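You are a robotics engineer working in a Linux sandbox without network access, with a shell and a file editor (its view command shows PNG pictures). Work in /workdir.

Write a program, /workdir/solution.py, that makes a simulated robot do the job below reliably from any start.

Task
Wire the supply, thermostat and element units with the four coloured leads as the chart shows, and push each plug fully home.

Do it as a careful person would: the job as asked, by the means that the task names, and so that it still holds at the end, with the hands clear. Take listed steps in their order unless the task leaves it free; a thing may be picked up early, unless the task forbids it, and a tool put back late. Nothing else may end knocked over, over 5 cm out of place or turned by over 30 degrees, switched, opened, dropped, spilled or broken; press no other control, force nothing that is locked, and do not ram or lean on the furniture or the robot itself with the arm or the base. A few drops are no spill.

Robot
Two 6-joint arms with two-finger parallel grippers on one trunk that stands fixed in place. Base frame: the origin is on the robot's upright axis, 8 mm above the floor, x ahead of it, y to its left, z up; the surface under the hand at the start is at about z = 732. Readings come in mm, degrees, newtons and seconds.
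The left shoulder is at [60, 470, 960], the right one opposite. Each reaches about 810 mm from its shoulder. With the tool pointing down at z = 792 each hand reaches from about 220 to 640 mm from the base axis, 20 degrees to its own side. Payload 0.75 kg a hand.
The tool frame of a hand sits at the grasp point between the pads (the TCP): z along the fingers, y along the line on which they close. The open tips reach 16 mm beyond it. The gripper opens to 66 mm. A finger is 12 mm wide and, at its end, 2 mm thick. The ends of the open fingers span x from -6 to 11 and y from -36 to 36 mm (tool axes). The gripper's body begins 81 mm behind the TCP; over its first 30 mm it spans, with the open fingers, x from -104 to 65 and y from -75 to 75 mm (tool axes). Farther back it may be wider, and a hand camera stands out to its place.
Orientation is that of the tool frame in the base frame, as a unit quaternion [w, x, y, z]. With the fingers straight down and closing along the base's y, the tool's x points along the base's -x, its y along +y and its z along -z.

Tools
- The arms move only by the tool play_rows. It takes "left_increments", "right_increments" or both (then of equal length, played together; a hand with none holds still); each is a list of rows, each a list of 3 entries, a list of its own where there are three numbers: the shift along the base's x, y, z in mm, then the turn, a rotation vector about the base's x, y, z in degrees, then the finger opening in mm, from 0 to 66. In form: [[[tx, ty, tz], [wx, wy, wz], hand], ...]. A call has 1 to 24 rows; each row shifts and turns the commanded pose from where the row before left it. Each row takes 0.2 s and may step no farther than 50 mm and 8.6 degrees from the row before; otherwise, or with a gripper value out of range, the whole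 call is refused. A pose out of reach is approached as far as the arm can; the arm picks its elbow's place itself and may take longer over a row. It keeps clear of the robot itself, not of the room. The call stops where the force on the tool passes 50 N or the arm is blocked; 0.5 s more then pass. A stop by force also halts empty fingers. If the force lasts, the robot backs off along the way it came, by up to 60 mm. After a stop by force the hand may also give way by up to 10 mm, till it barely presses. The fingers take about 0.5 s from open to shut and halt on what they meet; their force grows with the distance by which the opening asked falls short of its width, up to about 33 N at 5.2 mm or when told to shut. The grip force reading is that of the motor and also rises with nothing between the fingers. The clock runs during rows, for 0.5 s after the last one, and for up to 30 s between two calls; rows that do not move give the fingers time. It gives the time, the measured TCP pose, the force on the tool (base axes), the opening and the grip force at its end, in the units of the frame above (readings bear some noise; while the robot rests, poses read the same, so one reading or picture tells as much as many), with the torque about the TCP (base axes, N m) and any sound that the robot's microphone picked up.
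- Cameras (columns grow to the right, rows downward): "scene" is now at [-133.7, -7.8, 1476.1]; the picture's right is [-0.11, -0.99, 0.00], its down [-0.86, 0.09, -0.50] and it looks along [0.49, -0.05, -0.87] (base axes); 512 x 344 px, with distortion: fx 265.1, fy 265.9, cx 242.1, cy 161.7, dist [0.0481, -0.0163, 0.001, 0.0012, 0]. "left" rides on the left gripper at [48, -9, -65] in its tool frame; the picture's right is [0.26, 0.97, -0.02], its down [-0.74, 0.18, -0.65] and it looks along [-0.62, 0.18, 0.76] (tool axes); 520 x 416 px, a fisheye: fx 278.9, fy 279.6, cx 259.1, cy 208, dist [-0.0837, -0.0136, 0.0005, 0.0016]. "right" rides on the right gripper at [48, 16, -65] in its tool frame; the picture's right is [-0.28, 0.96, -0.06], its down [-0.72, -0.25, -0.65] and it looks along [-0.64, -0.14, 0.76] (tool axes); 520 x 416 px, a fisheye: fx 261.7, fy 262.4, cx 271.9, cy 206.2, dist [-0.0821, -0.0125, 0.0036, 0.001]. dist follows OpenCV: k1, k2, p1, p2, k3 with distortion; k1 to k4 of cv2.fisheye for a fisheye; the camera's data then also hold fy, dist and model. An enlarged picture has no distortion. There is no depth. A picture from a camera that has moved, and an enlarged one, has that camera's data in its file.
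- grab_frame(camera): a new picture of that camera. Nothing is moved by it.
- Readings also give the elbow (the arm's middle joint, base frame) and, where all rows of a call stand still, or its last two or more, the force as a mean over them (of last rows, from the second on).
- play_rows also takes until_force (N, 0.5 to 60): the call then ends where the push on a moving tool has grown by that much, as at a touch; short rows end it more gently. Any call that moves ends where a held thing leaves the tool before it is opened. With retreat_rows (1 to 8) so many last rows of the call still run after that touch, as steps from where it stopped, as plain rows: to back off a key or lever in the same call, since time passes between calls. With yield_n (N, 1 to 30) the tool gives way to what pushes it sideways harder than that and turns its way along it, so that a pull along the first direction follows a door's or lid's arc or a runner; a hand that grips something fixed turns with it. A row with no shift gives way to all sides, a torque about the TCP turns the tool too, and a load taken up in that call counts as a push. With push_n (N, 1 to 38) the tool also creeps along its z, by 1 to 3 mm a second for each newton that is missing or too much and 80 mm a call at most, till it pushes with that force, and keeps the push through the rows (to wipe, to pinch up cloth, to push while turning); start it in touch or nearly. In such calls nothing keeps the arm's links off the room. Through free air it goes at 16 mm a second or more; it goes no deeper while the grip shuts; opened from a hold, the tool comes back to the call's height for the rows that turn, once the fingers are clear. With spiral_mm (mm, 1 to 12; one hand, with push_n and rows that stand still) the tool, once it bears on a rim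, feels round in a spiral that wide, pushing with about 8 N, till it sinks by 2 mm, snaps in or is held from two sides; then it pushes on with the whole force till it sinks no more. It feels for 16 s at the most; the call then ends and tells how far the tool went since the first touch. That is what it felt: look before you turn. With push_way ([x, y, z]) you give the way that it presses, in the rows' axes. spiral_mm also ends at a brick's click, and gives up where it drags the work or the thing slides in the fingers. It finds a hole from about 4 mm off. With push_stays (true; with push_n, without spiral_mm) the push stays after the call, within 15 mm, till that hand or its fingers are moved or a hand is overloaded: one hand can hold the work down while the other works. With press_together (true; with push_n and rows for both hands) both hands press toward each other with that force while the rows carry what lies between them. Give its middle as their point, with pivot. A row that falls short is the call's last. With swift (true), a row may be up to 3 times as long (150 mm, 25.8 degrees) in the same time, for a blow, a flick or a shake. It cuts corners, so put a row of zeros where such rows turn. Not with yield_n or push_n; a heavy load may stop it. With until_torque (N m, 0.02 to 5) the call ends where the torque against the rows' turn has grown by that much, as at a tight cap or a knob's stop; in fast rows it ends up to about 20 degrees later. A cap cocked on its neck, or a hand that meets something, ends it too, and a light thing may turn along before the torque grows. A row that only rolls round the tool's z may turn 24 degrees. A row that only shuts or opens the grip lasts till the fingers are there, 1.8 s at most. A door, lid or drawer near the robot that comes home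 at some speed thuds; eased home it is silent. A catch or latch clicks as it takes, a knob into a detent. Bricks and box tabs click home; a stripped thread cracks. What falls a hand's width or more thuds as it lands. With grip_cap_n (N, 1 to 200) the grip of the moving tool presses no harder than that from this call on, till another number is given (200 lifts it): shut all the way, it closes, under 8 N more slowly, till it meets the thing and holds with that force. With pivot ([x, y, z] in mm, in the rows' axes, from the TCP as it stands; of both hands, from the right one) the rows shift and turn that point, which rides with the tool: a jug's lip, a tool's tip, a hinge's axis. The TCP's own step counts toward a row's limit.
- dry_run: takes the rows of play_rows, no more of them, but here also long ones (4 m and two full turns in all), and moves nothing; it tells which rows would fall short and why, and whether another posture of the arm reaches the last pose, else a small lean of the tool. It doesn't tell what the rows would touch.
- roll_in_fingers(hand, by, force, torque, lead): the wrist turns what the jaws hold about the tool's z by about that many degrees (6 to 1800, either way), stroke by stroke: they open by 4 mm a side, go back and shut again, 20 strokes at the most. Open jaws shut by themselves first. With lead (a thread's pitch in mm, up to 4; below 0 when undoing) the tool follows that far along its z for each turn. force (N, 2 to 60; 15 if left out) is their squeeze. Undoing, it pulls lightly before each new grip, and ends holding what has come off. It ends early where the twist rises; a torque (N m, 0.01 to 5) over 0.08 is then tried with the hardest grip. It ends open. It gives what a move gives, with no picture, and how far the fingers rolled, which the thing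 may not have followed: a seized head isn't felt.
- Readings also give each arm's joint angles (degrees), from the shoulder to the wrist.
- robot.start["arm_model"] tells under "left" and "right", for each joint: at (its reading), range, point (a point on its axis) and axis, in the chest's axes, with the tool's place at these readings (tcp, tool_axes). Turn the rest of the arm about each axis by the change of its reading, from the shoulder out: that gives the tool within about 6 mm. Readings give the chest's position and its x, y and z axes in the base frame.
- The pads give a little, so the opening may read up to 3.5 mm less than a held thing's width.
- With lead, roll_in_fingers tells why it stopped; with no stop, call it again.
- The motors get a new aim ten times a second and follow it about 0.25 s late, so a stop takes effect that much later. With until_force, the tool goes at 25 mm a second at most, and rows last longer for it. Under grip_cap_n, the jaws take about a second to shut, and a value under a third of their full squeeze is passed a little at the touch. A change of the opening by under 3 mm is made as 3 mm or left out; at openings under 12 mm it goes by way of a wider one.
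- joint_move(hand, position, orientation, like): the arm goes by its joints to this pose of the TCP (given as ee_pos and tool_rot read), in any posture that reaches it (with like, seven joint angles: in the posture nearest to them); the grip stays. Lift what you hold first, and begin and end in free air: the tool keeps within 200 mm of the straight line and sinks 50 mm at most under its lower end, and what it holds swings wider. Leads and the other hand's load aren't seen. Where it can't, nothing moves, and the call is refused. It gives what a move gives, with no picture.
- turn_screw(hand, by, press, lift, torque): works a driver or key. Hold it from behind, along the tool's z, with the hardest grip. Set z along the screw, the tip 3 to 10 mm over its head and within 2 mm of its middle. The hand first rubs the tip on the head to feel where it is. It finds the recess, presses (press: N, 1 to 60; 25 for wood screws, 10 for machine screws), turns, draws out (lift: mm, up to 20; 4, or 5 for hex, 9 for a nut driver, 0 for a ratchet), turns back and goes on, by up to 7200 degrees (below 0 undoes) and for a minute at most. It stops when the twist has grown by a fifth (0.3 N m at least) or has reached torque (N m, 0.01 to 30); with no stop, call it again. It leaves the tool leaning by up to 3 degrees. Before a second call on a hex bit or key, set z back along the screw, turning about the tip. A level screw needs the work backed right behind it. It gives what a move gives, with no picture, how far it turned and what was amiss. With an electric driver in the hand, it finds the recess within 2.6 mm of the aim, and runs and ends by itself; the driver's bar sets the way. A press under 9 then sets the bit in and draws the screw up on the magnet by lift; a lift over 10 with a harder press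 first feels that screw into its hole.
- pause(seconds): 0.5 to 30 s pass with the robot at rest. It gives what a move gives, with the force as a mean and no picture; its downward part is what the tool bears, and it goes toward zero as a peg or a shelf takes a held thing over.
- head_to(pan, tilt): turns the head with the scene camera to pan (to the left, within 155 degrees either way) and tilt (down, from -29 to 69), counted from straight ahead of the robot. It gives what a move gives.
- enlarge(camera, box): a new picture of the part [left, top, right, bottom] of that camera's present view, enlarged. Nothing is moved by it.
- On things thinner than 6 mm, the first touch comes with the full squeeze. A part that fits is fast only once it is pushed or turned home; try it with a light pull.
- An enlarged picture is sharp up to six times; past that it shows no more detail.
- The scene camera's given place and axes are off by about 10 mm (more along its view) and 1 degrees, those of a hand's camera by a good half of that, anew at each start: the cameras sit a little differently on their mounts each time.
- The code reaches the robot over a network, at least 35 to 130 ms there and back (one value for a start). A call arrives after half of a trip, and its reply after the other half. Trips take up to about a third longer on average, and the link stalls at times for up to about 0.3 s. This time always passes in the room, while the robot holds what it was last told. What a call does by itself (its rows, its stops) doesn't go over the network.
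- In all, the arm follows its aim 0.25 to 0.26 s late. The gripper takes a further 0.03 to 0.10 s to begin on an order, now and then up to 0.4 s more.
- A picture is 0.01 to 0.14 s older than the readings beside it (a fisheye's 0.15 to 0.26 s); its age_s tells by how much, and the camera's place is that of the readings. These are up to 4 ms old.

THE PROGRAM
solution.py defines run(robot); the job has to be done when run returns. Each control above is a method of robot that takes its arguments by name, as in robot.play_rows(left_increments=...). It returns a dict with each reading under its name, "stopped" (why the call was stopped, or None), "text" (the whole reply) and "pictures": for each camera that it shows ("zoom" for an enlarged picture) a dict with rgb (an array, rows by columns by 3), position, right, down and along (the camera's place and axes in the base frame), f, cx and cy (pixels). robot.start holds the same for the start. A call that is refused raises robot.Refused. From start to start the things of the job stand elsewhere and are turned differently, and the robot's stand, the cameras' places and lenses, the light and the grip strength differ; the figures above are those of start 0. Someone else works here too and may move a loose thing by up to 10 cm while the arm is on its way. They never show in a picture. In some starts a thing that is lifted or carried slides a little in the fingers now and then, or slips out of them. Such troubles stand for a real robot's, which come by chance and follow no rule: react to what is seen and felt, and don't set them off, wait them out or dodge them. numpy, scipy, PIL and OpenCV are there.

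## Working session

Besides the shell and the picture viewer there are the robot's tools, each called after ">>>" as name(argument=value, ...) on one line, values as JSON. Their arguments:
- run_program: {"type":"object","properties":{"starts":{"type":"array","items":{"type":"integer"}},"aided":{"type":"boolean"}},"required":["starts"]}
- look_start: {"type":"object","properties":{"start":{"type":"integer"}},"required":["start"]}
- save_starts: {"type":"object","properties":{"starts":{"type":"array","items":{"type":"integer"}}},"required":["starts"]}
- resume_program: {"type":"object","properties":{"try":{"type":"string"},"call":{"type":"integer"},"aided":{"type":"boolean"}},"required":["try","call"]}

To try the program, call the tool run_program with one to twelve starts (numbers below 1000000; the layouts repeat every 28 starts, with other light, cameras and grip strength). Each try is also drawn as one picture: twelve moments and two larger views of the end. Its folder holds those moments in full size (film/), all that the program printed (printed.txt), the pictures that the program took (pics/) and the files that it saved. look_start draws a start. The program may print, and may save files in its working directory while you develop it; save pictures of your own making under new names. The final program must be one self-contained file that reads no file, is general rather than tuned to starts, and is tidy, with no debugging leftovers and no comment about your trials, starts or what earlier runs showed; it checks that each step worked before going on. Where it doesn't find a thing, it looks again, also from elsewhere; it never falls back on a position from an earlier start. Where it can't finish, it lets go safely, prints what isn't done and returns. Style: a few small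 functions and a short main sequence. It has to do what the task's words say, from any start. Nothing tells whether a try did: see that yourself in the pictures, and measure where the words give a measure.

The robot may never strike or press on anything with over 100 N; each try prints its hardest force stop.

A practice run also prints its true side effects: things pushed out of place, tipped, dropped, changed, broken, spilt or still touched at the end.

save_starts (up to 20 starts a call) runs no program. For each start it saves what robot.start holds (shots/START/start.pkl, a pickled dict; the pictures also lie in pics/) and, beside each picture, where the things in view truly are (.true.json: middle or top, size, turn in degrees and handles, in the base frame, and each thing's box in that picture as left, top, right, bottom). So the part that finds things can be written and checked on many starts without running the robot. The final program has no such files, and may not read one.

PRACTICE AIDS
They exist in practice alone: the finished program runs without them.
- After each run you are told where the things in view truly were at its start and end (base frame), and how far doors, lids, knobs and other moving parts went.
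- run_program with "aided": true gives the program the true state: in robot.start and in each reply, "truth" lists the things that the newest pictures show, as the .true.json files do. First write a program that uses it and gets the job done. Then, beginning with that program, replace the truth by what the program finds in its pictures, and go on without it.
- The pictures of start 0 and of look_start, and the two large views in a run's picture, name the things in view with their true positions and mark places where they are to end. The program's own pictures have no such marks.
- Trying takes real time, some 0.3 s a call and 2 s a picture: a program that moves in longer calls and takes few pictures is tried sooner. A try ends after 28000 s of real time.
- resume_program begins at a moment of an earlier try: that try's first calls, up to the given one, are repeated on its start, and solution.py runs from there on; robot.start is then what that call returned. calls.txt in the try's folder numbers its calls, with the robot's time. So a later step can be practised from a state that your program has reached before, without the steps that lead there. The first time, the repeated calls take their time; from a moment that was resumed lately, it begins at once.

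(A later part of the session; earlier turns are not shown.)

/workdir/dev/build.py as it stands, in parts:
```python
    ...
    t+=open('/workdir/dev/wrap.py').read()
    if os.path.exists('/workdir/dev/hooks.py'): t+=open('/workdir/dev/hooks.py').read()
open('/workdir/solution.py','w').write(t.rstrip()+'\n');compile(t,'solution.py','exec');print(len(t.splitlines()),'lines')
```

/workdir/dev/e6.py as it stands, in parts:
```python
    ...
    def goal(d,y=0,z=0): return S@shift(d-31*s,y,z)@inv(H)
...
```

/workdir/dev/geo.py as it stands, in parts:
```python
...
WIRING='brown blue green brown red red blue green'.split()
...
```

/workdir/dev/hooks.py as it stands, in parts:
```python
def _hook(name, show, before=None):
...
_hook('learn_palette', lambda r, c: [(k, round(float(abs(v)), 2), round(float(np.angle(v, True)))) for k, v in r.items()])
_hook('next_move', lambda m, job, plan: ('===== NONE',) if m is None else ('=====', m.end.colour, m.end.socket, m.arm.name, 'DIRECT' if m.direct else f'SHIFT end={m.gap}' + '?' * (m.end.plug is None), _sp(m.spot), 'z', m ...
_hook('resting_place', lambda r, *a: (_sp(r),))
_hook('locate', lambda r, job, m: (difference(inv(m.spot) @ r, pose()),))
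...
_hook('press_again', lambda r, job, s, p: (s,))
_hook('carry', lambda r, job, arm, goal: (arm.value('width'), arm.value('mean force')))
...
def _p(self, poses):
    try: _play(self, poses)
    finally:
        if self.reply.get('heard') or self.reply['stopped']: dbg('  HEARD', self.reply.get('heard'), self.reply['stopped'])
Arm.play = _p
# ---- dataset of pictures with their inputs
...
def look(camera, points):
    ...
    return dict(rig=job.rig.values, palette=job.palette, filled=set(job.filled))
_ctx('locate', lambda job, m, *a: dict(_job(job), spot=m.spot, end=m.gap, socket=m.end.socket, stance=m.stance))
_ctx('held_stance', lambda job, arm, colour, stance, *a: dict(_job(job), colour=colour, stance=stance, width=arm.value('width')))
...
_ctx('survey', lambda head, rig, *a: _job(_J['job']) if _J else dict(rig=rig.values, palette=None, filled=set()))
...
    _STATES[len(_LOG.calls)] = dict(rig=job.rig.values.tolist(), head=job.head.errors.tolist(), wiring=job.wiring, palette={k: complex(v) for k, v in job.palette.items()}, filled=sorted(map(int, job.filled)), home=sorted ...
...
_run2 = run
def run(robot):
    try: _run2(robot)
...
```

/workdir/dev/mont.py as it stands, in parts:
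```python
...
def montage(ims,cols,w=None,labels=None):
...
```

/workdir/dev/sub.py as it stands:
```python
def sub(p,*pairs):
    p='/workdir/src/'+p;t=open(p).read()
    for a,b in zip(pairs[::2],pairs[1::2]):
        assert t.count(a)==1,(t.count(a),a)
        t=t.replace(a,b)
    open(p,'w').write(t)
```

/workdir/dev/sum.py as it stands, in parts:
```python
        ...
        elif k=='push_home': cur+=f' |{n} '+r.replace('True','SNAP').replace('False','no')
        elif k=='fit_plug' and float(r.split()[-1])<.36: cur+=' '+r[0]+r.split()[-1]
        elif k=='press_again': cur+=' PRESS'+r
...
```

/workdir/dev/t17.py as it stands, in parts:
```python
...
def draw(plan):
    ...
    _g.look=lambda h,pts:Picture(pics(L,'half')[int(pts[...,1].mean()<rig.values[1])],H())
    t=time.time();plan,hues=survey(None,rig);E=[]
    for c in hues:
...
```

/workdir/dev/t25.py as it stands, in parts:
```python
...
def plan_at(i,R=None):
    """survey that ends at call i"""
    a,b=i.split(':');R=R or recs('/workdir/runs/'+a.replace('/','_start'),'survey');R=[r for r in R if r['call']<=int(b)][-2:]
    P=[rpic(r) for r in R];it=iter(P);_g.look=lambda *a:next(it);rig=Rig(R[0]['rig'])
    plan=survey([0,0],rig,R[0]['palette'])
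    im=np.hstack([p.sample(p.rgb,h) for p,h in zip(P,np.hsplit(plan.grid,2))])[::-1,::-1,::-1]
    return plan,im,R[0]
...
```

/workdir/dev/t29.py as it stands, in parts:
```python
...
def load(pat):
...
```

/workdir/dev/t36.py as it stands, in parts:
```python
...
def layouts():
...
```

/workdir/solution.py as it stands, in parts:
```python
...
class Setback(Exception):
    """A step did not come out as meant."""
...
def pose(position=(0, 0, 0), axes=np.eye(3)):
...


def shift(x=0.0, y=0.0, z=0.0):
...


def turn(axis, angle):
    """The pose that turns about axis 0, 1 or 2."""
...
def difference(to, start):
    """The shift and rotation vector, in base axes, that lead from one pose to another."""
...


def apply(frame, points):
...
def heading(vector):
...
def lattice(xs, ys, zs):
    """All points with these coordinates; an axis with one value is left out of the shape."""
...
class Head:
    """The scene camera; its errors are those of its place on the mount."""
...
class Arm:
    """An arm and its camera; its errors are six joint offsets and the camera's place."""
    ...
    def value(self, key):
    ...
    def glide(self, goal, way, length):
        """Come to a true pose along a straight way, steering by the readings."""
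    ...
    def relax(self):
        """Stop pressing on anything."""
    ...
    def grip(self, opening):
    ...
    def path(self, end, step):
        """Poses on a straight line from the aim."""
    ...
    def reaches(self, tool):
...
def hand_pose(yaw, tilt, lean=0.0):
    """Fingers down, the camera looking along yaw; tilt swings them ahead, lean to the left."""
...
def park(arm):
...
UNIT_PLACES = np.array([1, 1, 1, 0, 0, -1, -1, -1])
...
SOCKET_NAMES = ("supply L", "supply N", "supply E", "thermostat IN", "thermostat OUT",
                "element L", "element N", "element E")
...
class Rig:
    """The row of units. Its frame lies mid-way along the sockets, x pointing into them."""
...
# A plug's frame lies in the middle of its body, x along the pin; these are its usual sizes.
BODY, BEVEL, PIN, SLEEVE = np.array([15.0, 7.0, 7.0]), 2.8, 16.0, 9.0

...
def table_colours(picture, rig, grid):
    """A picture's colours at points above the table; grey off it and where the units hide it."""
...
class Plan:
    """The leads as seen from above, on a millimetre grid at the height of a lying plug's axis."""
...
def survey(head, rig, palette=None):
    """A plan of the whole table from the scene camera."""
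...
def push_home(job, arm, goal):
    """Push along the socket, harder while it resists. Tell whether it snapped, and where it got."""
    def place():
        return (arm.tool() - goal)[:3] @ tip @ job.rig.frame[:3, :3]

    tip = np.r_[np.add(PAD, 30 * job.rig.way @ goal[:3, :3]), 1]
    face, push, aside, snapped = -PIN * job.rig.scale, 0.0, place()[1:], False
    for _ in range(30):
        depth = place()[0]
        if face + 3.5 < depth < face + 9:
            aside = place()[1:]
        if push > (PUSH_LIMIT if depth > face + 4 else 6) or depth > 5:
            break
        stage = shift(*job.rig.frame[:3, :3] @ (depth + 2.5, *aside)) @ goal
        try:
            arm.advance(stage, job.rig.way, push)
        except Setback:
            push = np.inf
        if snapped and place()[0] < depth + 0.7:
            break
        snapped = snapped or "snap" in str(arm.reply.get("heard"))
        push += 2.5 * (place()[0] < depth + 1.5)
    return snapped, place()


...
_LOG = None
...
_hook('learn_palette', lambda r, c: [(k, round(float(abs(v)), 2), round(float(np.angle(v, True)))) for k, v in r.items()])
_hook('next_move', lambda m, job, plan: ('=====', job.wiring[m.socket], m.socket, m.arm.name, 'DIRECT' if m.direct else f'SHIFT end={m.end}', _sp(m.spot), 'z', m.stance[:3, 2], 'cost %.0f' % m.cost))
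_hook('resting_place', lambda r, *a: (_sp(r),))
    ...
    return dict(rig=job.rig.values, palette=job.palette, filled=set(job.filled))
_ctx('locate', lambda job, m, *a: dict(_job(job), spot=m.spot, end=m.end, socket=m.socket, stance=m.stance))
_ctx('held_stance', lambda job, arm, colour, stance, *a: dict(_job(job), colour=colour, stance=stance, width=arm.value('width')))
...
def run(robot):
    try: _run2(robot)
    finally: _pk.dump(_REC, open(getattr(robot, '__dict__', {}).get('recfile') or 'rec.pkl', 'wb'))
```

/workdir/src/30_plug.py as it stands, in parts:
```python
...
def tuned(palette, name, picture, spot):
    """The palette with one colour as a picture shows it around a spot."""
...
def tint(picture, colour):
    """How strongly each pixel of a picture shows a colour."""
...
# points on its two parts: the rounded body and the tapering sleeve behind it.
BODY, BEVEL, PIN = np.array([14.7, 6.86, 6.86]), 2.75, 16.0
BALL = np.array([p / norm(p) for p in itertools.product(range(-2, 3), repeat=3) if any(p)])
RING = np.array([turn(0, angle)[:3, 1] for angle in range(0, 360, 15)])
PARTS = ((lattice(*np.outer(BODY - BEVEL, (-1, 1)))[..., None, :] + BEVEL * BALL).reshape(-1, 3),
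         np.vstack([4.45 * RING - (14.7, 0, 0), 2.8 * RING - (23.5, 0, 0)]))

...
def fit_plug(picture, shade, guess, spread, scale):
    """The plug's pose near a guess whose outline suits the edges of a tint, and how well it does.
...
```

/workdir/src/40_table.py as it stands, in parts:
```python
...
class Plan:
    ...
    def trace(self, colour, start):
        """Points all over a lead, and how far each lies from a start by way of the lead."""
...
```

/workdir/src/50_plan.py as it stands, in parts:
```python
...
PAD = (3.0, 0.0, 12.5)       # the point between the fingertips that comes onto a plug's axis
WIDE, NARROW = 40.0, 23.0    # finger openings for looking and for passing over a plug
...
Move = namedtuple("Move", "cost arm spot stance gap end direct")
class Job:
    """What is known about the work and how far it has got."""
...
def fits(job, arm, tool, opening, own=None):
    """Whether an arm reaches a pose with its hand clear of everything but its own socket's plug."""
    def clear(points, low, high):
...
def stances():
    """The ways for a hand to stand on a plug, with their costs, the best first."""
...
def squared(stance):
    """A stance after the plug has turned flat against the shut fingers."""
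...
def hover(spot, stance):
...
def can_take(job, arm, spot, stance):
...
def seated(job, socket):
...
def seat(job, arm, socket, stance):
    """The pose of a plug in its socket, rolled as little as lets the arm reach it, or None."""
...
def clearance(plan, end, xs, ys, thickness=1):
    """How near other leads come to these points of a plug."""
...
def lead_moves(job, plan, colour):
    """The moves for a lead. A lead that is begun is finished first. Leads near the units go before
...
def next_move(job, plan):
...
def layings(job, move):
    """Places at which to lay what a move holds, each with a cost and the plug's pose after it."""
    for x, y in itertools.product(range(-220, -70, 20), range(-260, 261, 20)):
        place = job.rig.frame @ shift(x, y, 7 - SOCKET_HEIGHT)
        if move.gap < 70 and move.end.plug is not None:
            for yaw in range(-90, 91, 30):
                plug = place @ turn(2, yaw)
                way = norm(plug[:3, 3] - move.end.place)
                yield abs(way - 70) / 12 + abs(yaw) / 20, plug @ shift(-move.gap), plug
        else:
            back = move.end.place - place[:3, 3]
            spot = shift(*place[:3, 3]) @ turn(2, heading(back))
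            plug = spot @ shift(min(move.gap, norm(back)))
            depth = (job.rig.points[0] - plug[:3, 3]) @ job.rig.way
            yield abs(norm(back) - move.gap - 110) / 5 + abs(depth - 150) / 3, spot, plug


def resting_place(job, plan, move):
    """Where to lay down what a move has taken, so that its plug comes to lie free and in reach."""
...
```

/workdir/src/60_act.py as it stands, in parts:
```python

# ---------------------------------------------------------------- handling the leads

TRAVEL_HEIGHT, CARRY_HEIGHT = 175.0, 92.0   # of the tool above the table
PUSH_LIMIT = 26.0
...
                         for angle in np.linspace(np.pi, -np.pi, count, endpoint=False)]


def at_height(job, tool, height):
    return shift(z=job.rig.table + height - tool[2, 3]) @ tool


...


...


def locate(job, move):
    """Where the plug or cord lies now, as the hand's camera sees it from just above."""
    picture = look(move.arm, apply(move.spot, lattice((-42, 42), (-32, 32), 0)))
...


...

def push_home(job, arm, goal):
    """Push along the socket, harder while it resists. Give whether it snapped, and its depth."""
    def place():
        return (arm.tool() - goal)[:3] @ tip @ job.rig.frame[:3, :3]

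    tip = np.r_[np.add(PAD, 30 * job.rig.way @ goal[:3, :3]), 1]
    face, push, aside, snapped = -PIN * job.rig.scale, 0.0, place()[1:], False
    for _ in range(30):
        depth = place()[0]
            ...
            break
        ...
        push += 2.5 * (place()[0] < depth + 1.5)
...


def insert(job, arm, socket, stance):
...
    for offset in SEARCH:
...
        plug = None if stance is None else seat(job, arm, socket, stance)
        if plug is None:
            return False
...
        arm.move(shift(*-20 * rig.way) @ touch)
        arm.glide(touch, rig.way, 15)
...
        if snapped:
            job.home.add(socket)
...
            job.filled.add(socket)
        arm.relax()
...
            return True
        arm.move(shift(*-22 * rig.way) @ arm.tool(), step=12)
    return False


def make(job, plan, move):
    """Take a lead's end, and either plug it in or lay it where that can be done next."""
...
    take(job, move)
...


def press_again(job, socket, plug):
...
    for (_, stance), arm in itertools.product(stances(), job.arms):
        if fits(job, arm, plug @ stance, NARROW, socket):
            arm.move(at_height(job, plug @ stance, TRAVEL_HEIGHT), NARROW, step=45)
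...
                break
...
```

```bash
cd /workdir && grep -c "def layings" src/50_plan.py && python3 - <<'E'
import sys;sys.path.insert(0,'dev')
from sub import sub
t=open('src/60_act.py').read()
push=t[t.index('def push_home('):t.index('def insert(')].replace('Tell whether it snapped, and where it got.','Give whether it snapped, and its depth.').replace('return snapped, place()\n','return snapped, place()[0] - face\n')
open('src/60_act.py','w').write('''

# ---------------------------------------------------------------- handling the leads

TRAVEL_HEIGHT, CARRY_HEIGHT = 175.0, 92.0   # of the tool above the table
PUSH_LIMIT = 26.0
SEARCH = [(0, 0)] * 3 + [(radius * np.sin(angle), radius * np.cos(angle))
                         for radius, count in ((1.6, 6), (3.2, 8))
                         for angle in np.linspace(np.pi, -np.pi, count, endpoint=False)]


def at_height(job, tool, height):
    return shift(z=job.rig.table + height - tool[2, 3]) @ tool


def see_plug(job, picture, colour, guess, spread):
    """The exact pose of a plug that a picture shows near a guess, or None."""
    shade = tint(picture, tuned(job.palette, colour, picture, guess)[colour])
    plug, match = fit_plug(picture, shade, guess, np.array(spread, float), job.rig.scale)
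    return plug if match > 0.28 else None


def see_cord(job, picture, colour, guess):
    """The exact pose of a piece of cord that a picture shows near a guess, or None."""
    grid = apply(guess, lattice(np.arange(-40, 41), np.arange(-40, 41), -4))
    palette = tuned(job.palette, colour, picture, guess)
    cord = Plan(grid, table_colours(picture, job.rig, grid), palette).cord(colour, guess[:3, 3])
    return None if cord is None else cord @ turn(2, 180 * (cord[:, 0] @ guess[:, 0] < 0))


def locate(job, move):
    """Where the plug or cord lies now, as the hand's camera sees it from just above."""
    picture = look(move.arm, apply(move.spot, lattice((-42, 42), (-32, 32), 0)))
    spot = (see_cord(job, picture, move.end.colour, move.spot) if move.gap else
            see_plug(job, picture, move.end.colour, move.spot, (4, 4, 0.8, 8, 5, 10)))
    if spot is None or np.any(abs(difference(spot, move.spot))[[0, 1, 5]] > (14, 14, 30)):
        raise Setback(f"the {move.end.colour} lead no longer lies where it was seen")
    height = job.rig.table + (5 if move.gap else 7)
    return shift(*spot[:2, 3], height) @ turn(2, heading(spot[:, 0]))


def close_on(job, arm, tool, opening):
    """Lower the open fingers to a pose and shut them; give the width of what they hold."""
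    arm.move(shift(z=19) @ tool, opening)
    arm.glide(tool, np.array([0, 0, -1.0]), 12.5)
    return arm.grip(0) / job.rig.scale


def take(job, move):
    """Grip a plug or a cord; a plug is gripped anew, higher up, if more than it was caught."""
    arm, above = move.arm, hover(move.spot, move.stance)
    arm.move(at_height(job, above, TRAVEL_HEIGHT), WIDE, step=45)
    arm.move(above)
    tool = locate(job, move) @ move.stance
    width = close_on(job, arm, tool, 15 if move.gap else NARROW)
    if not move.gap and width > 13.6:
        arm.grip(NARROW)
        width = close_on(job, arm, shift(z=3.5) @ tool, NARROW)
    if not (width < 4.5 if move.gap else 11.3 < width < 14.9):
        arm.grip(NARROW)
        raise Setback("the fingers did not close on what they should")


def draw_out(job, plan, move):
    """Draw a gripped plug back from under any cord that lies across it."""
    if not move.gap and clearance(plan, move.end, range(0, 34, 2), 0) < 3:
        tool = shift(*move.spot[:3, :3] @ (-36, 0, 4)) @ move.arm.tool()
        if fits(job, move.arm, tool, NARROW):
            move.arm.move(tool, step=10)


def carry(job, arm, goal):
    """Lift what the hand holds over the other cords, and bring it down at a goal."""
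    width, tool = arm.value("width"), at_height(job, arm.tool(), CARRY_HEIGHT)
    x, y, _ = apply(inv(job.rig.frame), tool[:3, 3])
    inward = job.rig.frame[:3, :3] @ (min(-75 - x, 0), min(240 - y, 0), 0)
    stages = [tool] + [shift(*inward) @ tool] * bool(inward.any())
    for stage in stages + [at_height(job, goal, CARRY_HEIGHT), goal]:
        arm.move(stage, step=20)
        if arm.value("width") < 0.5 * width - 0.5:
            raise Setback("the lead slipped from the fingers")


def held_stance(job, arm, colour, stance):
    """How the hand stands on the plug that it holds, as its camera sees it, or None."""
    guess = arm.tool() @ inv(stance)
    picture = look(arm, apply(guess, lattice((-34, 28), (-14, 14), (-11, 11))))
    plug = see_plug(job, picture, colour, guess, (2.5, 0.6, 1.8, 1.5, 8, 0.8))
    return None if plug is None else squared(inv(plug) @ arm.tool())


'''+push+'''def insert(job, arm, socket, stance):
    """Bring the held plug to its socket, feel for the hole and push; tell whether the pin is in."""
    rig = job.rig
    carry(job, arm, seat(job, arm, socket, stance) @ shift(-45) @ stance)
    for offset in SEARCH:
        stance = held_stance(job, arm, job.wiring[socket], stance)
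        plug = None if stance is None else seat(job, arm, socket, stance)
        if plug is None:
            return False
        touch = shift(*rig.frame[:3, :3] @ (-PIN * rig.scale, *offset)) @ plug @ stance
        arm.move(shift(*-20 * rig.way) @ touch)
        arm.glide(touch, rig.way, 15)
        snapped, depth = push_home(job, arm, plug @ stance)
        if snapped:
            job.home.add(socket)
        if snapped or depth > 6:
            job.filled.add(socket)
        arm.relax()
        if socket in job.filled:
            return True
        arm.move(shift(*-22 * rig.way) @ arm.tool(), step=12)
    return False


def make(job, plan, move):
    """Take a lead's end, and either plug it in or lay it where that can be done next."""
    job.tried.append(move)
    take(job, move)
    draw_out(job, plan, move)
    if not (move.direct and insert(job, move.arm, move.end.socket, squared(move.stance))):
        carry(job, move.arm, shift(z=3) @ resting_place(job, plan, move) @ move.stance)


def press_again(job, socket, plug):
    """Take a plug that is in its socket but not known to be home, and push it on."""
    gap = (seated(job, socket) - plug)[:3, 3] @ job.rig.way
    for (_, stance), arm in itertools.product(stances(), job.arms):
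        if fits(job, arm, plug @ stance, NARROW, socket):
            arm.move(at_height(job, plug @ stance, TRAVEL_HEIGHT), NARROW, step=45)
            if close_on(job, arm, plug @ stance, NARROW) < 11.3:
                break
            if push_home(job, arm, shift(*gap * job.rig.way) @ arm.tool())[0] or gap < 0.3:
                job.home.add(socket)
            arm.relax()
            return
    raise Setback(f"the plug in {SOCKET_NAMES[socket]} could not be gripped")


def withdraw(job, arm):
    """Let go, first lowering what hangs in the air, and clear the view."""
    tool = arm.tool()
    height, depth = tool[2, 3] - job.rig.table, (job.rig.points[0] - tool[:3, 3]) @ job.rig.way
    if height < TRAVEL_HEIGHT + 20:
        if arm.opening < 1 < arm.value("width") and depth > 45 and height > 32:
            arm.move(at_height(job, tool, 26))
        arm.grip(min(arm.value("width") + 10, NARROW))
        arm.move(shift(*-25 * tool[:3, 2]) @ arm.tool(), step=10)
        arm.move(at_height(job, arm.tool(), TRAVEL_HEIGHT), step=45)
        park(arm)


# ---------------------------------------------------------------- the whole job

ROUNDS = 45


def check_sockets(job):
    """Look at the filled sockets; give those whose plugs are not home, with the plugs' poses."""
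    proud = {}
    for unit in set(UNIT_PLACES[sorted(job.filled)]):
        sockets, around = np.flatnonzero(UNIT_PLACES == unit), lattice((-60, 0), (-15, 15), (-10, 20))
        picture = look(job.head, [apply(job.rig.socket(i), around) for i in sockets])
        for socket in job.filled.intersection(sockets):
            home = seated(job, socket)
            plug = see_plug(job, picture, job.wiring[socket], home, (5, 0.4, 0.2, 15, 1, 1))
            if plug is None:
                job.filled.discard(socket)
                job.home.discard(socket)
            elif socket not in job.home or apply(inv(home), plug[:3, 3])[0] < -1.5:
                job.home.discard(socket)
                proud[socket] = plug
    return proud


def survey_by_hands(job):
    """A plan of the table from the hands' cameras, which see it from other sides."""
    for arm in job.arms:
        arm.move(job.rig.frame @ shift(-215, 185 * arm.side, 330) @ hand_pose(0, 4), 66, step=45)
    plan = survey(job.arms[::-1], job.rig, job.palette)
    for arm in job.arms:
        park(arm)
    return plan


def work(job):
    """Do the next thing that is needed; tell whether there was any."""
    for arm in job.arms:
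        withdraw(job, arm)
    proud = check_sockets(job)
    if proud:
        press_again(job, *proud.popitem())
        return True
    if len(job.home) == len(job.wiring):
        return False
    plan = survey([job.head] * 2, job.rig, job.palette)
    move = next_move(job, plan)
    if move is None:
        plan = survey_by_hands(job)
        move = next_move(job, plan)
    if move is not None:
        make(job, plan, move)
    return move is not None


def wire(job, troubles):
    """Work until nothing is left to do, and leave the hands clear."""
    for _ in range(ROUNDS):
        try:
            if not work(job):
                return
        except troubles as trouble:
            print(f"Trying again: {trouble}.")
    for arm in job.arms:
        withdraw(job, arm)
    check_sockets(job)


def run(robot):
    troubles, home = (Setback, robot.Refused), set()
    try:
        arms = [Arm(robot, "left"), Arm(robot, "right")]
        for arm in arms:
            park(arm)
        job = Job(Head(robot), arms)
        home = job.home
        wire(job, troubles)
    except troubles as trouble:
        print(f"Stopped: {trouble}.")
    missing = [name for socket, name in enumerate(SOCKET_NAMES) if socket not in home]
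    print(f"Not plugged home: {', '.join(missing)}." if missing else "All eight plugs are home.")
''')
sub('30_plug.py','np.array([15.0, 7.0, 7.0]), 2.8, 16.0','np.array([14.7, 6.86, 6.86]), 2.75, 16.0',
 '[4.55 * RING - (15, 0, 0), 2.85 * RING - (24, 0, 0)]','[4.45 * RING - (14.7, 0, 0), 2.8 * RING - (23.5, 0, 0)]')
h=open('dev/hooks.py').read()
import re
h=h.replace("""lambda m, job, plan: ('=====', job.wiring[m.socket], m.socket, m.arm.name, 'DIRECT' if m.direct else f'SHIFT end={m.end}',""","""lambda m, job, plan: ('===== NONE',) if m is None else ('=====', m.end.colour, m.end.socket, m.arm.name, 'DIRECT' if m.direct else f'SHIFT end={m.gap}' + '?' * (m.end.plug is None),""")
h=re.sub(r"_hook\('see_plug'.*\n","_hook('fit_plug', lambda r, p, shade, guess, *a: (p.camera.name, difference(inv(guess) @ r[0], pose()), float(r[1])))\n",h)
h=re.sub(r"_hook\('close_on'.*\n","_hook('close_on', lambda r, job, arm, tool, o: (difference(arm.tool(), tool), r))\n",h)
h=re.sub(r"_hook\('push_home'.*\n","_hook('push_home', lambda r, job, arm, goal: (r[0], (arm.tool() - goal)[:3] @ np.r_[np.add(PAD, 30 * job.rig.way @ goal[:3, :3]), 1] @ job.rig.frame[:3, :3]))\n",h)
h=h.replace("end=m.end, socket=m.socket","end=m.gap, socket=m.end.socket")
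h=h.replace("_run2 = run\n","""_STATES = {}
def _state(job):
    _STATES[len(_LOG.calls)] = dict(rig=job.rig.values.tolist(), head=job.head.errors.tolist(), wiring=job.wiring, palette={k: complex(v) for k, v in job.palette.items()}, filled=sorted(map(int, job.filled)), home=sorted(map(int, job.home)), arms=[(a.errors.tolist(), a.aim.tolist(), float(a.opening), a.shoulder.tolist()) for a in job.arms])
_hook('check_sockets', lambda r, job: None, _state)
_run2 = run
""").replace("    finally: _pk.dump(_REC,","    finally:\n        if 'recfile' not in getattr(robot, '__dict__', {}): _pk.dump(_STATES, open('states.pkl', 'wb'))\n        _pk.dump(_REC,")
open('dev/hooks.py','w').write(h)
s=open('dev/sum.py').read().replace("k=='see_plug' and not r.startswith('scene'): cur+=' s'+r.split()[-1]","k=='fit_plug' and float(r.split()[-1])<.36: cur+=' '+r[0]+r.split()[-1]")
open('dev/sum.py','w').write(s)
for f in ('dev/t25.py','dev/t36.py'):
    s=open(f).read().replace('survey(None,','survey([0,0],');open(f,'w').write(s)
E
cat > dev/resume.py <<'E'
"""python3 dev/resume.py RUNDIR CALL [exp.py]: builds solution.py that goes on from the last round's start <= CALL"""
import sys,pickle,os
S=pickle.load(open(sys.argv[1]+'/states.pkl','rb'));k=max(c for c in S if c<=int(sys.argv[2]))
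open('/tmp/res.py','w').write(f'''_S = {S[k]!r}
def _init(self, head, arms):
    self.head, self.arms, self.rig, self.wiring, self.palette = head, arms, Rig(np.array(_S['rig'])), _S['wiring'], _S['palette']
    self.filled, self.home, self.tried = set(_S['filled']), set(_S['home']), []
    head.errors = np.array(_S['head'])
    for a, (e, aim, o, sh) in zip(arms, _S['arms']): a.errors = np.array(e)
Job.__init__ = _init
_ainit = Arm.__init__
def _arm(self, robot, name):
    e, aim, o, sh = _S['arms'][name == 'right']
    robot.start.setdefault('arm_model', {{}}).setdefault(name, dict(point=[0, np.subtract(sh, robot.start['chest position'])]))
    _ainit(self, robot, name); self.aim = np.array(aim)
Arm.__init__ = _arm
''')
os.system('python3 dev/build.py /tmp/res.py '+' '.join(sys.argv[3:]));print('resume at call',k)
E
cat > dev/t18.py <<'E'
"""offline planner on the 28 layouts"""
from t36 import *
def arm(n):
    a=Arm.__new__(Arm);a.name=n;a.side=1 if n=='left' else -1;a.shoulder=np.array([60,470*a.side,960.]);a.errors=np.zeros(12);a.mount=shift(50,-12*a.side,-65);return a
def mkjob(rig,plan,filled=()):
    job=Job.__new__(Job);job.rig=rig;job.arms=[arm('left'),arm('right')];job.palette=plan.palette
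    job.wiring=WIRING;job.filled=set(filled);job.tried=[];return job
def show(job,plan):
    out=[];im=draw(plan)[::-1,::-1].copy();px=lambda p:tuple(int(v) for v in apply(inv(plan.frame),p)[1::-1].round())
    ms=[m for c in job.palette for m in lead_moves(job,plan,c)]
    for so in set(range(8))-job.filled:
        m=min([m for m in ms if m.end.socket==so],key=lambda m:m.cost,default=None)
        if m is None: out.append((9999,f'{so}:NONE'));continue
        r=''
        if not m.direct:
            R=resting_place(job,plan,m);r='!' if R is m.spot else ''
            cv2.arrowedLine(im,px(m.spot[:3,3]),px(R[:3,3]),(0,255,255),2);cv2.line(im,px(R[:3,3]),px(apply(R,(m.gap+25,0,0))),(255,0,255),2)
        out.append((m.cost,f"{so}:{m.arm.name[0]}{'' if m.direct else 'S%d/'%m.gap}{m.cost:.0f}{r}"))
    return [o[1] for o in sorted(out)],im[::-1,::-1].copy()
if __name__=='__main__':
    ims=[]
    for s,(rig,plan) in enumerate(layouts()):
        t=time.time();job=mkjob(rig,plan);out,im=show(job,plan);ims.append(im)
        print(s,*out,round(time.time()-t,1),*['noview' for a in job.arms if not a.reaches(rig.frame@shift(-215,185*a.side,330)@hand_pose(0,4))])
    cv2.imwrite('view/m.png',montage(ims,5,300,labels=range(28)))
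E
python3 dev/t18.py
```

```text
1
0 0:l300 5:l416 7:r560 2:l561 4:l596 6:r641 1:l665 3:rS50/671 2.8
1 7:r341 5:r554 0:lS0/566 3:r597 4:r663 6:r669 2:rS230/787 1:rS242/905 3.0
2 7:r457 0:lS62/515 3:r536 2:l549 5:r637 4:l667 1:lS0/811 6:rS0/821 3.3
3 0:l417 5:r429 7:r560 3:r564 4:l590 2:l592 1:l637 6:r637 2.5
4 7:r404 0:l473 2:l517 4:r602 5:r629 6:r631 1:l651 3:rS0/690 3.1
5 0:l406 3:l542 5:l581 4:l587 7:r604 2:l607 1:l644 6:NONE 2.7
6 2:l432 0:l461 3:r573 5:r598 7:rS0/609 1:l618 4:l669 6:rS38/822! 2.7
7 0:l402 7:r477 5:r601 2:lS0/671 4:l719 3:rS0/734 1:lS0/835 6:rS206/915 3.4
8 7:r532 3:r596 5:r625 1:l637 2:l645 0:rS38/646 4:rS38/793 6:rS38/831 2.8
9 6:r402 0:l412 7:r506 2:l585 3:r593 5:r626 1:lS0/642 4:lS0/874 2.9
10 0:l479 5:r514 4:l589 7:lS170/590 2:lS0/595 6:r635 1:l650 3:rS0/801 3.1
11 2:l437 7:rS38/496 0:l507 3:l555 4:r603 6:r603 5:rS0/732 1:lS38/774 2.6
12 0:l465 3:r536 7:r542 5:r598 1:l618 2:l620 6:r633 4:r653 2.4
13 5:rS0/505 7:r531 0:lS0/535 2:l645 4:rS134/691 3:rS0/746 1:lS38/805 6:rS38/819 3.8
14 2:l378 3:r533 7:rS230/628 5:r630 6:r639 4:r652 0:lS0/658 1:l666 2.8
15 7:r420 2:l490 0:lS50/556 5:l574 4:l668 3:rS0/715 6:rS62/835! 1:lS74/841 3.1
16 0:l390 2:l480 5:r540 1:l653 4:r667 7:rS110/670 3:rS146/810 6:lS182/886 2.6
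17 7:r396 2:l492 0:rS0/529 3:r553 5:r600 6:r608 1:r704 4:r707 3.3
18 0:l503 5:r526 7:r531 4:l586 3:l595 6:r629 2:l671 1:rS38/801 2.3
19 7:r338 0:l503 3:r559 1:l628 6:r638 2:lS62/646 5:rS0/735 4:lS86/818 3.5
20 0:l398 7:r535 4:l593 3:r628 1:l648 5:lS146/677 2:lS0/765 6:rS0/860 3.1
21 7:r441 4:r466 2:l480 0:l500 5:r551 3:r597 1:l646 6:rS50/840 2.5
22 0:l463 7:r488 2:l547 3:l611 5:l629 1:l638 6:r647 4:l655 2.5
23 0:l398 5:r464 7:r473 4:l494 2:l564 1:l648 3:rS0/693 6:rS0/806 3.3
24 3:l421 5:l477 4:l545 0:lS62/579 2:l613 6:r620 1:l694 7:rS0/698 3.1
25 0:l380 7:r392 2:l499 3:r517 6:r588 4:r607 1:l630 5:r652 2.5
26 0:l390 7:r500 2:l525 3:r596 6:r622 1:l657 5:rS50/823 4:lS50/878 3.0
27 0:l463 7:rS0/518 5:lS0/533 4:l553 3:r572 6:r576 1:l626 2:lS38/633 3.6
```

View /workdir/view/m.png

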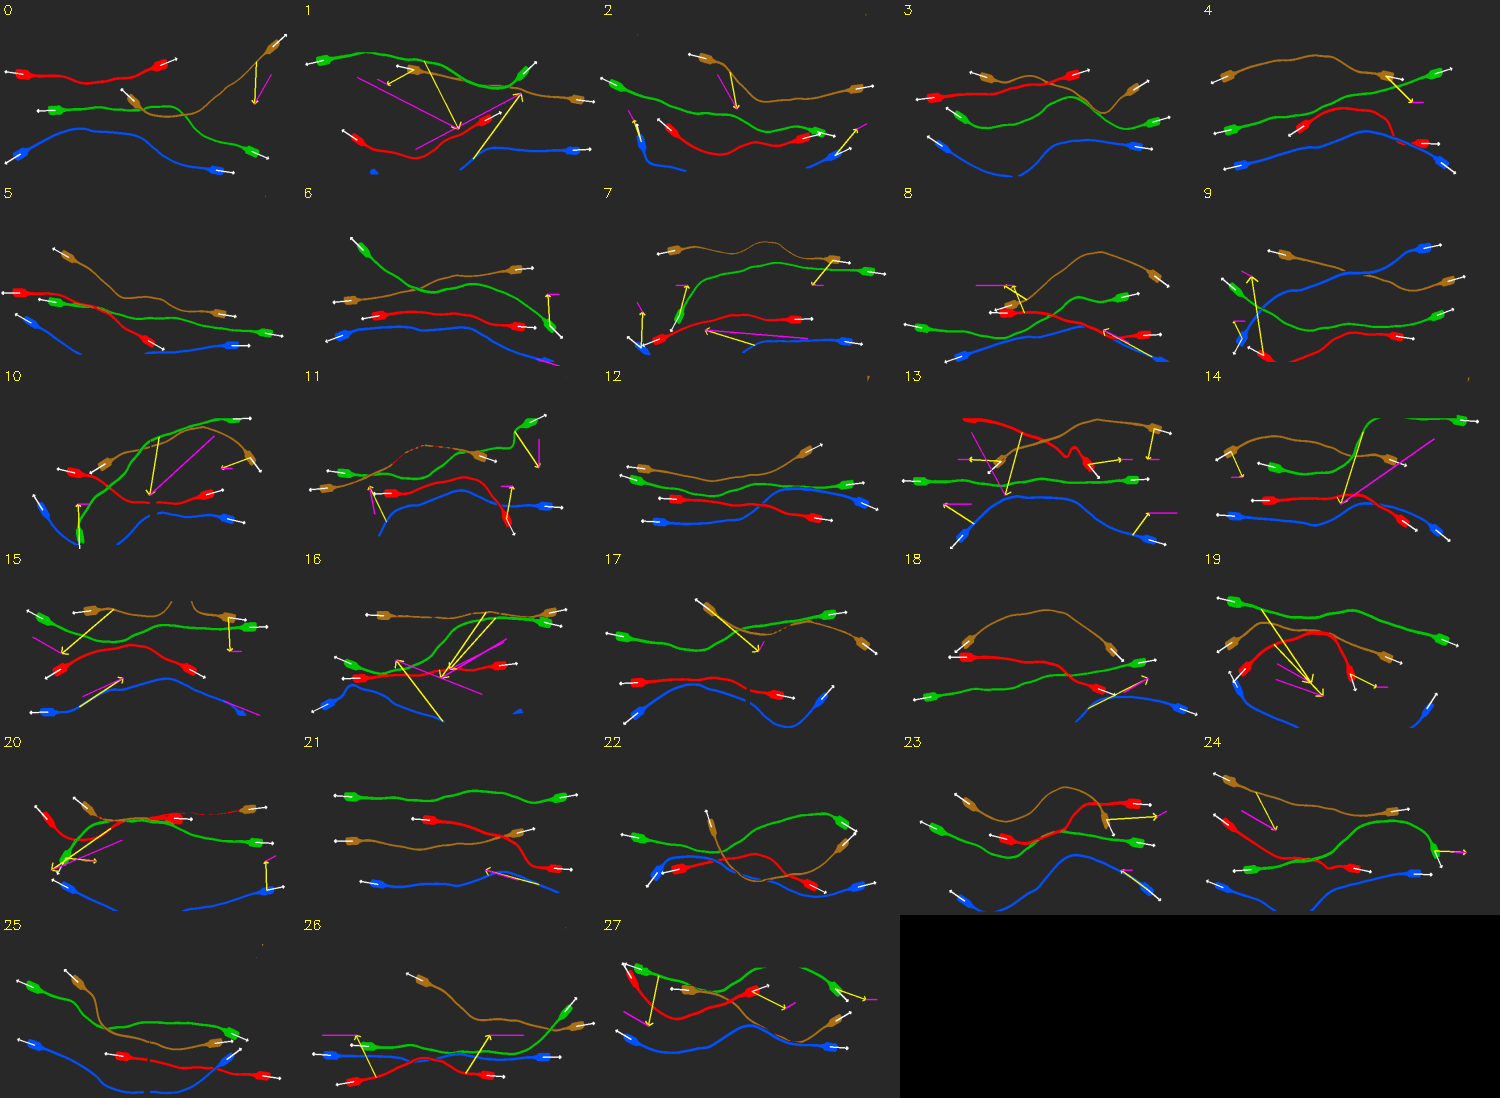

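```bash
cd /workdir && python3 - <<'E'
import sys;sys.path.insert(0,'dev')
from sub import sub
sub('50_plan.py','''    for arm in job.arms:
        for (cost, stance), yaw in itertools.product(stances(), (0, 180)):
            if can_take(job, arm, spot, turn(2, yaw) @ stance):
                cost += 160 + yaw / 6 + gap / 2 - 0.05 * arm.side * job.rig.places[end.socket]
                yield Move(cost, arm, spot, turn(2, yaw) @ stance, gap, end, False)
                break
''','''    skews = (0, -30, 30) if gap else (0,)
    for arm in job.arms:
        for skew, (cost, stance), yaw in itertools.product(skews, stances(), (0, 180)):
            if can_take(job, arm, spot, turn(2, yaw + skew) @ stance):
                cost += yaw / 6 + abs(skew) - 0.05 * arm.side * job.rig.places[end.socket]
                yield Move(cost + 160 + gap / 2, arm, spot, turn(2, yaw + skew) @ stance, gap, end, False)
                break
''','range(-90, 91, 30)','range(-150, 181, 30)')
sub('60_act.py','15 if move.gap else NARROW)','15 + 12 * abs(move.stance[0, 1]) if move.gap else NARROW)')
E
python3 dev/t18.py | grep -E '!|NONE'; python3 dev/build.py
```

```text
6 2:l432 0:l461 3:r573 5:r598 7:rS0/609 1:l618 4:l669 6:rS38/822! 3.1
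1238 lines
```

>>> run_program(starts=[8,9,10,11,13,14,15,16])

```text
start 8: the program ran to its end; ended at 556 s after 496 calls; force stops 3, the hardest at 50 N; side effects: none; picture: runs/022_start8/film.png
truly, at the start (base frame, mm): blue lead middle [309.0, -44.0, 735.0]; blue plug middle [262.0, 190.0, 739.0], turned 102.0 degrees; blue plug middle [257.0, -273.0, 739.0], turned -125.0 degrees; red lead middle [344.0, -70.0, 739.0]; red plug middle [364.0, 92.0, 739.0], turned -117.0 degrees; red plug middle [322.0, -231.0, 739.0], turned -84.0 degrees; green lead middle [350.0, 46.0, 735.0]; green plug middle [328.0, 281.0, 739.0], turned 12.0 degrees; green plug middle [406.0, -181.0, 739.0], turned -100.0 degrees; brown lead middle [468.0, -81.0, 736.0]; brown plug middle [379.0, 82.0, 739.0], turned -29.0 degrees; brown plug middle [449.0, -252.0, 739.0], turned -84.0 degrees
truly, at the end (base frame, mm): blue lead middle [449.0, -11.0, 753.0]; blue plug middle [542.0, 156.0, 775.0], turned 80.0 degrees; blue plug middle [548.0, -173.0, 776.0], turned 32.0 degrees; red lead middle [469.0, -61.0, 760.0]; red plug middle [545.0, -32.0, 775.0], turned -89.0 degrees; red plug middle [547.0, -131.0, 775.0], turned -89.0 degrees; green lead middle [465.0, -56.0, 754.0]; green plug middle [543.0, 114.0, 775.0], turned 65.0 degrees; green plug middle [548.0, -216.0, 775.0], turned 112.0 degrees; brown lead middle [467.0, 75.0, 758.0]; brown plug middle [541.0, 199.0, 775.0], turned 92.0 degrees; brown plug middle [544.0, 15.0, 775.0], turned -89.0 degrees
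Trying again: the left arm fell short.
All eight plugs are home.

start 9: the program ran to its end; ended at 711 s after 669 calls; force stops 1, the hardest at 50 N; side effects: none; picture: runs/022_start9/film.png
truly, at the start (base frame, mm): blue lead middle [405.0, 71.0, 746.0]; blue plug middle [280.0, 266.0, 749.0], turned -96.0 degrees; blue plug middle [478.0, -159.0, 749.0], turned -72.0 degrees; red lead middle [267.0, 68.0, 746.0]; red plug middle [251.0, 220.0, 749.0], turned -57.0 degrees; red plug middle [280.0, -90.0, 749.0], turned -128.0 degrees; green lead middle [321.0, 57.0, 746.0]; green plug middle [401.0, 277.0, 749.0], turned -132.0 degrees; green plug middle [329.0, -183.0, 749.0], turned -95.0 degrees; brown lead middle [422.0, -22.0, 746.0]; brown plug middle [472.0, 167.0, 749.0], turned -133.0 degrees; brown plug middle [404.0, -210.0, 749.0], turned -67.0 degrees
truly, at the end (base frame, mm): blue lead middle [421.0, 4.0, 760.0]; blue plug middle [517.0, 179.0, 785.0], turned 23.0 degrees; blue plug middle [509.0, -151.0, 785.0], turned 91.0 degrees; red lead middle [421.0, -59.0, 769.0]; red plug middle [512.0, -9.0, 785.0], turned 94.0 degrees; red plug middle [510.0, -108.0, 785.0], turned 95.0 degrees; green lead middle [421.0, -33.0, 760.0]; green plug middle [516.0, 137.0, 785.0], turned 93.0 degrees; green plug middle [508.0, -193.0, 785.0], turned 101.0 degrees; brown lead middle [429.0, 149.0, 768.0]; brown plug middle [518.0, 222.0, 785.0], turned -93.0 degrees; brown plug middle [514.0, 38.0, 785.0], turned -108.0 degrees
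Trying again: the fingers did not close on what they should.
All eight plugs are home.

start 10: the program ran to its end; ended at 535 s after 483 calls; force stops 0; side effects: none; picture: runs/022_start10/film.png
truly, at the start (base frame, mm): blue lead middle [255.0, 126.0, 741.0]; blue plug middle [305.0, 322.0, 745.0], turned -59.0 degrees; blue plug middle [270.0, -103.0, 745.0], turned -60.0 degrees; red lead middle [331.0, 103.0, 742.0]; red plug middle [384.0, 256.0, 745.0], turned -98.0 degrees; red plug middle [330.0, -58.0, 745.0], turned -50.0 degrees; green lead middle [410.0, 94.0, 744.0]; green plug middle [229.0, 236.0, 746.0], turned 99.0 degrees; green plug middle [504.0, -123.0, 745.0], turned -169.0 degrees; brown lead middle [456.0, 7.0, 741.0]; brown plug middle [396.0, 187.0, 745.0], turned -76.0 degrees; brown plug middle [405.0, -155.0, 745.0], turned -87.0 degrees
truly, at the end (base frame, mm): blue lead middle [409.0, 74.0, 763.0]; blue plug middle [507.0, 241.0, 783.0], turned 9.0 degrees; blue plug middle [505.0, -89.0, 783.0], turned 60.0 degrees; red lead middle [418.0, 12.0, 762.0]; red plug middle [506.0, 51.0, 783.0], turned -88.0 degrees; red plug middle [505.0, -44.0, 783.0], turned 125.0 degrees; green lead middle [431.0, 46.0, 770.0]; green plug middle [507.0, 196.0, 783.0], turned 91.0 degrees; green plug middle [504.0, -133.0, 783.0], turned -91.0 degrees; brown lead middle [417.0, 182.0, 762.0]; brown plug middle [508.0, 286.0, 783.0], turned 20.0 degrees; brown plug middle [506.0, 101.0, 783.0], turned -28.0 degrees
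All eight plugs are home.

start 11: the program ran to its end; ended at 777 s after 688 calls; force stops 1, the hardest at 50 N; side effects: none; picture: runs/022_start11/film.png
truly, at the start (base frame, mm): blue lead middle [298.0, 17.0, 736.0]; blue plug middle [192.0, 217.0, 740.0], turned -5.0 degrees; blue plug middle [318.0, -216.0, 740.0], turned -91.0 degrees; red lead middle [344.0, -4.0, 736.0]; red plug middle [317.0, 149.0, 740.0], turned -46.0 degrees; red plug middle [275.0, -129.0, 740.0], turned -148.0 degrees; green lead middle [402.0, 30.0, 737.0]; green plug middle [354.0, 259.0, 740.0], turned 92.0 degrees; green plug middle [507.0, -166.0, 740.0], turned 28.0 degrees; brown lead middle [393.0, 121.0, 737.0]; brown plug middle [315.0, 296.0, 740.0], turned -49.0 degrees; brown plug middle [415.0, -60.0, 740.0], turned -91.0 degrees
truly, at the end (base frame, mm): blue lead middle [411.0, 8.0, 753.0]; blue plug middle [485.0, 189.0, 776.0], turned 38.0 degrees; blue plug middle [514.0, -140.0, 776.0], turned -165.0 degrees; red lead middle [433.0, -71.0, 759.0]; red plug middle [502.0, 0.0, 776.0], turned 91.0 degrees; red plug middle [510.0, -97.0, 777.0], turned -86.0 degrees; green lead middle [422.0, -35.0, 750.0]; green plug middle [489.0, 145.0, 776.0], turned 16.0 degrees; green plug middle [517.0, -183.0, 776.0], turned -126.0 degrees; brown lead middle [398.0, 129.0, 754.0]; brown plug middle [482.0, 232.0, 776.0], turned 65.0 degrees; brown plug middle [497.0, 48.0, 776.0], turned -127.0 degrees
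Trying again: the fingers did not close on what they should.
Trying again: the red lead no longer lies where it was seen.
Trying again: the red lead no longer lies where it was seen.
All eight plugs are home.

start 13: the program ran to its end; ended at 539 s after 478 calls; force stops 0; side effects: none; picture: runs/022_start13/film.png
truly, at the start (base frame, mm): blue lead middle [298.0, -8.0, 746.0]; blue plug middle [232.0, 198.0, 750.0], turned -101.0 degrees; blue plug middle [233.0, -233.0, 750.0], turned -127.0 degrees; red lead middle [460.0, 35.0, 749.0]; red plug middle [504.0, 189.0, 750.0], turned 178.0 degrees; red plug middle [395.0, -92.0, 752.0], turned -44.0 degrees; green lead middle [364.0, 52.0, 746.0]; green plug middle [358.0, 297.0, 750.0], turned -21.0 degrees; green plug middle [369.0, -193.0, 750.0], turned -87.0 degrees; brown lead middle [477.0, -56.0, 747.0]; brown plug middle [401.0, 118.0, 750.0], turned -103.0 degrees; brown plug middle [483.0, -242.0, 750.0], turned -33.0 degrees
truly, at the end (base frame, mm): blue lead middle [410.0, -1.0, 764.0]; blue plug middle [506.0, 166.0, 785.0], turned -84.0 degrees; blue plug middle [511.0, -163.0, 785.0], turned 98.0 degrees; red lead middle [432.0, -83.0, 767.0]; red plug middle [509.0, -22.0, 785.0], turned 81.0 degrees; red plug middle [510.0, -121.0, 785.0], turned 91.0 degrees; green lead middle [412.0, -44.0, 762.0]; green plug middle [506.0, 124.0, 785.0], turned -84.0 degrees; green plug middle [512.0, -206.0, 785.0], turned 118.0 degrees; brown lead middle [411.0, 117.0, 763.0]; brown plug middle [505.0, 209.0, 785.0], turned -37.0 degrees; brown plug middle [508.0, 25.0, 785.0], turned -142.0 degrees
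All eight plugs are home.

start 14: the program ran to its end; ended at 625 s after 592 calls; force stops 8, the hardest at 50 N; side effects: none; picture: runs/022_start14/film.png
truly, at the start (base frame, mm): blue lead middle [278.0, -1.0, 735.0]; blue plug middle [260.0, 237.0, 738.0], turned -73.0 degrees; blue plug middle [252.0, -227.0, 738.0], turned -66.0 degrees; red lead middle [311.0, 1.0, 736.0]; red plug middle [299.0, 163.0, 738.0], turned -66.0 degrees; red plug middle [268.0, -151.0, 739.0], turned -123.0 degrees; green lead middle [445.0, -51.0, 735.0]; green plug middle [375.0, 155.0, 738.0], turned -98.0 degrees; green plug middle [501.0, -264.0, 738.0], turned -45.0 degrees; brown lead middle [430.0, 74.0, 735.0]; brown plug middle [399.0, 256.0, 738.0], turned -119.0 degrees; brown plug middle [404.0, -116.0, 738.0], turned -55.0 degrees; wiring chart middle [712.0, 93.0, 859.0], turned -80.0 degrees
truly, at the end (base frame, mm): blue lead middle [400.0, -18.0, 752.0]; blue plug middle [487.0, 153.0, 774.0], turned -81.0 degrees; blue plug middle [506.0, -176.0, 774.0], turned -91.0 degrees; red lead middle [412.0, -86.0, 757.0]; red plug middle [498.0, -35.0, 774.0], turned -97.0 degrees; red plug middle [503.0, -135.0, 774.0], turned -88.0 degrees; green lead middle [404.0, -60.0, 750.0]; green plug middle [490.0, 111.0, 774.0], turned 48.0 degrees; green plug middle [508.0, -218.0, 774.0], turned 101.0 degrees; brown lead middle [399.0, 90.0, 752.0]; brown plug middle [485.0, 195.0, 774.0], turned -40.0 degrees; brown plug middle [494.0, 12.0, 774.0], turned 94.0 degrees; burnt heating element middle [629.0, 571.0, 972.0], turned -87.0 degrees
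Trying again: stopped in row 4 (left hand): the force on the tool passed its limit at 50 N (the readings are from after the stop); the commanded pose is now the measured one.
Trying again: stopped in row 5 (left hand): the force on the tool passed its limit at 50 N (the readings are from after the stop); the commanded pose is now the measured one.
Trying again: stopped in row 5 (left hand): the force on the tool passed its limit at 50 N (the readings are from after the stop); the commanded pose is now the measured one.
All eight plugs are home.

start 15: the program ran to its end; ended at 543 s after 531 calls; force stops 0; side effects: none; picture: runs/022_start15/film.png
truly, at the start (base frame, mm): blue lead middle [269.0, 46.0, 747.0]; blue plug middle [229.0, 279.0, 751.0], turned -37.0 degrees; blue plug middle [204.0, -173.0, 751.0], turned -88.0 degrees; red lead middle [362.0, 97.0, 747.0]; red plug middle [320.0, 250.0, 751.0], turned -97.0 degrees; red plug middle [317.0, -55.0, 751.0], turned -131.0 degrees; green lead middle [411.0, 50.0, 747.0]; green plug middle [443.0, 285.0, 751.0], turned -58.0 degrees; green plug middle [416.0, -193.0, 751.0], turned -87.0 degrees; brown lead middle [465.0, 7.0, 747.0]; brown plug middle [456.0, 180.0, 751.0], turned -72.0 degrees; brown plug middle [436.0, -147.0, 751.0], turned -65.0 degrees; wiring chart middle [705.0, 12.0, 883.0], turned -89.0 degrees
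truly, at the end (base frame, mm): blue lead middle [383.0, 33.0, 773.0]; blue plug middle [480.0, 204.0, 788.0], turned 84.0 degrees; blue plug middle [475.0, -126.0, 788.0], turned 90.0 degrees; red lead middle [386.0, -31.0, 770.0]; red plug middle [477.0, 14.0, 788.0], turned -5.0 degrees; red plug middle [476.0, -82.0, 788.0], turned 90.0 degrees; green lead middle [382.0, -11.0, 760.0]; green plug middle [479.0, 159.0, 788.0], turned -28.0 degrees; green plug middle [475.0, -171.0, 788.0], turned 160.0 degrees; brown lead middle [389.0, 140.0, 779.0]; brown plug middle [480.0, 248.0, 788.0], turned -112.0 degrees; brown plug middle [478.0, 64.0, 788.0], turned 55.0 degrees
All eight plugs are home.

start 16: the program ran to its end; ended at 553 s after 536 calls; force stops 0; side effects: none; picture: runs/022_start16/film.png
truly, at the start (base frame, mm): blue lead middle [253.0, 46.0, 736.0]; blue plug middle [288.0, 257.0, 740.0], turned 21.0 degrees; blue plug middle [221.0, -176.0, 740.0], turned -140.0 degrees; red lead middle [337.0, 13.0, 736.0]; red plug middle [340.0, 179.0, 740.0], turned 156.0 degrees; red plug middle [331.0, -152.0, 740.0], turned 161.0 degrees; green lead middle [399.0, -34.0, 736.0]; green plug middle [377.0, 193.0, 740.0], turned -118.0 degrees; green plug middle [412.0, -264.0, 740.0], turned 65.0 degrees; brown lead middle [454.0, -85.0, 736.0]; brown plug middle [475.0, 109.0, 740.0], turned 4.0 degrees; brown plug middle [436.0, -278.0, 740.0], turned -91.0 degrees
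truly, at the end (base frame, mm): blue lead middle [395.0, -41.0, 754.0]; blue plug middle [510.0, 113.0, 776.0], turned 65.0 degrees; blue plug middle [470.0, -215.0, 776.0], turned -138.0 degrees; red lead middle [391.0, -111.0, 763.0]; red plug middle [487.0, -74.0, 776.0], turned -89.0 degrees; red plug middle [476.0, -172.0, 776.0], turned -138.0 degrees; green lead middle [390.0, -82.0, 752.0]; green plug middle [505.0, 70.0, 776.0], turned 60.0 degrees; green plug middle [465.0, -257.0, 776.0], turned -116.0 degrees; brown lead middle [409.0, 80.0, 753.0]; brown plug middle [515.0, 155.0, 776.0], turned -86.0 degrees; brown plug middle [493.0, -27.0, 776.0], turned 90.0 degrees
All eight plugs are home.
```

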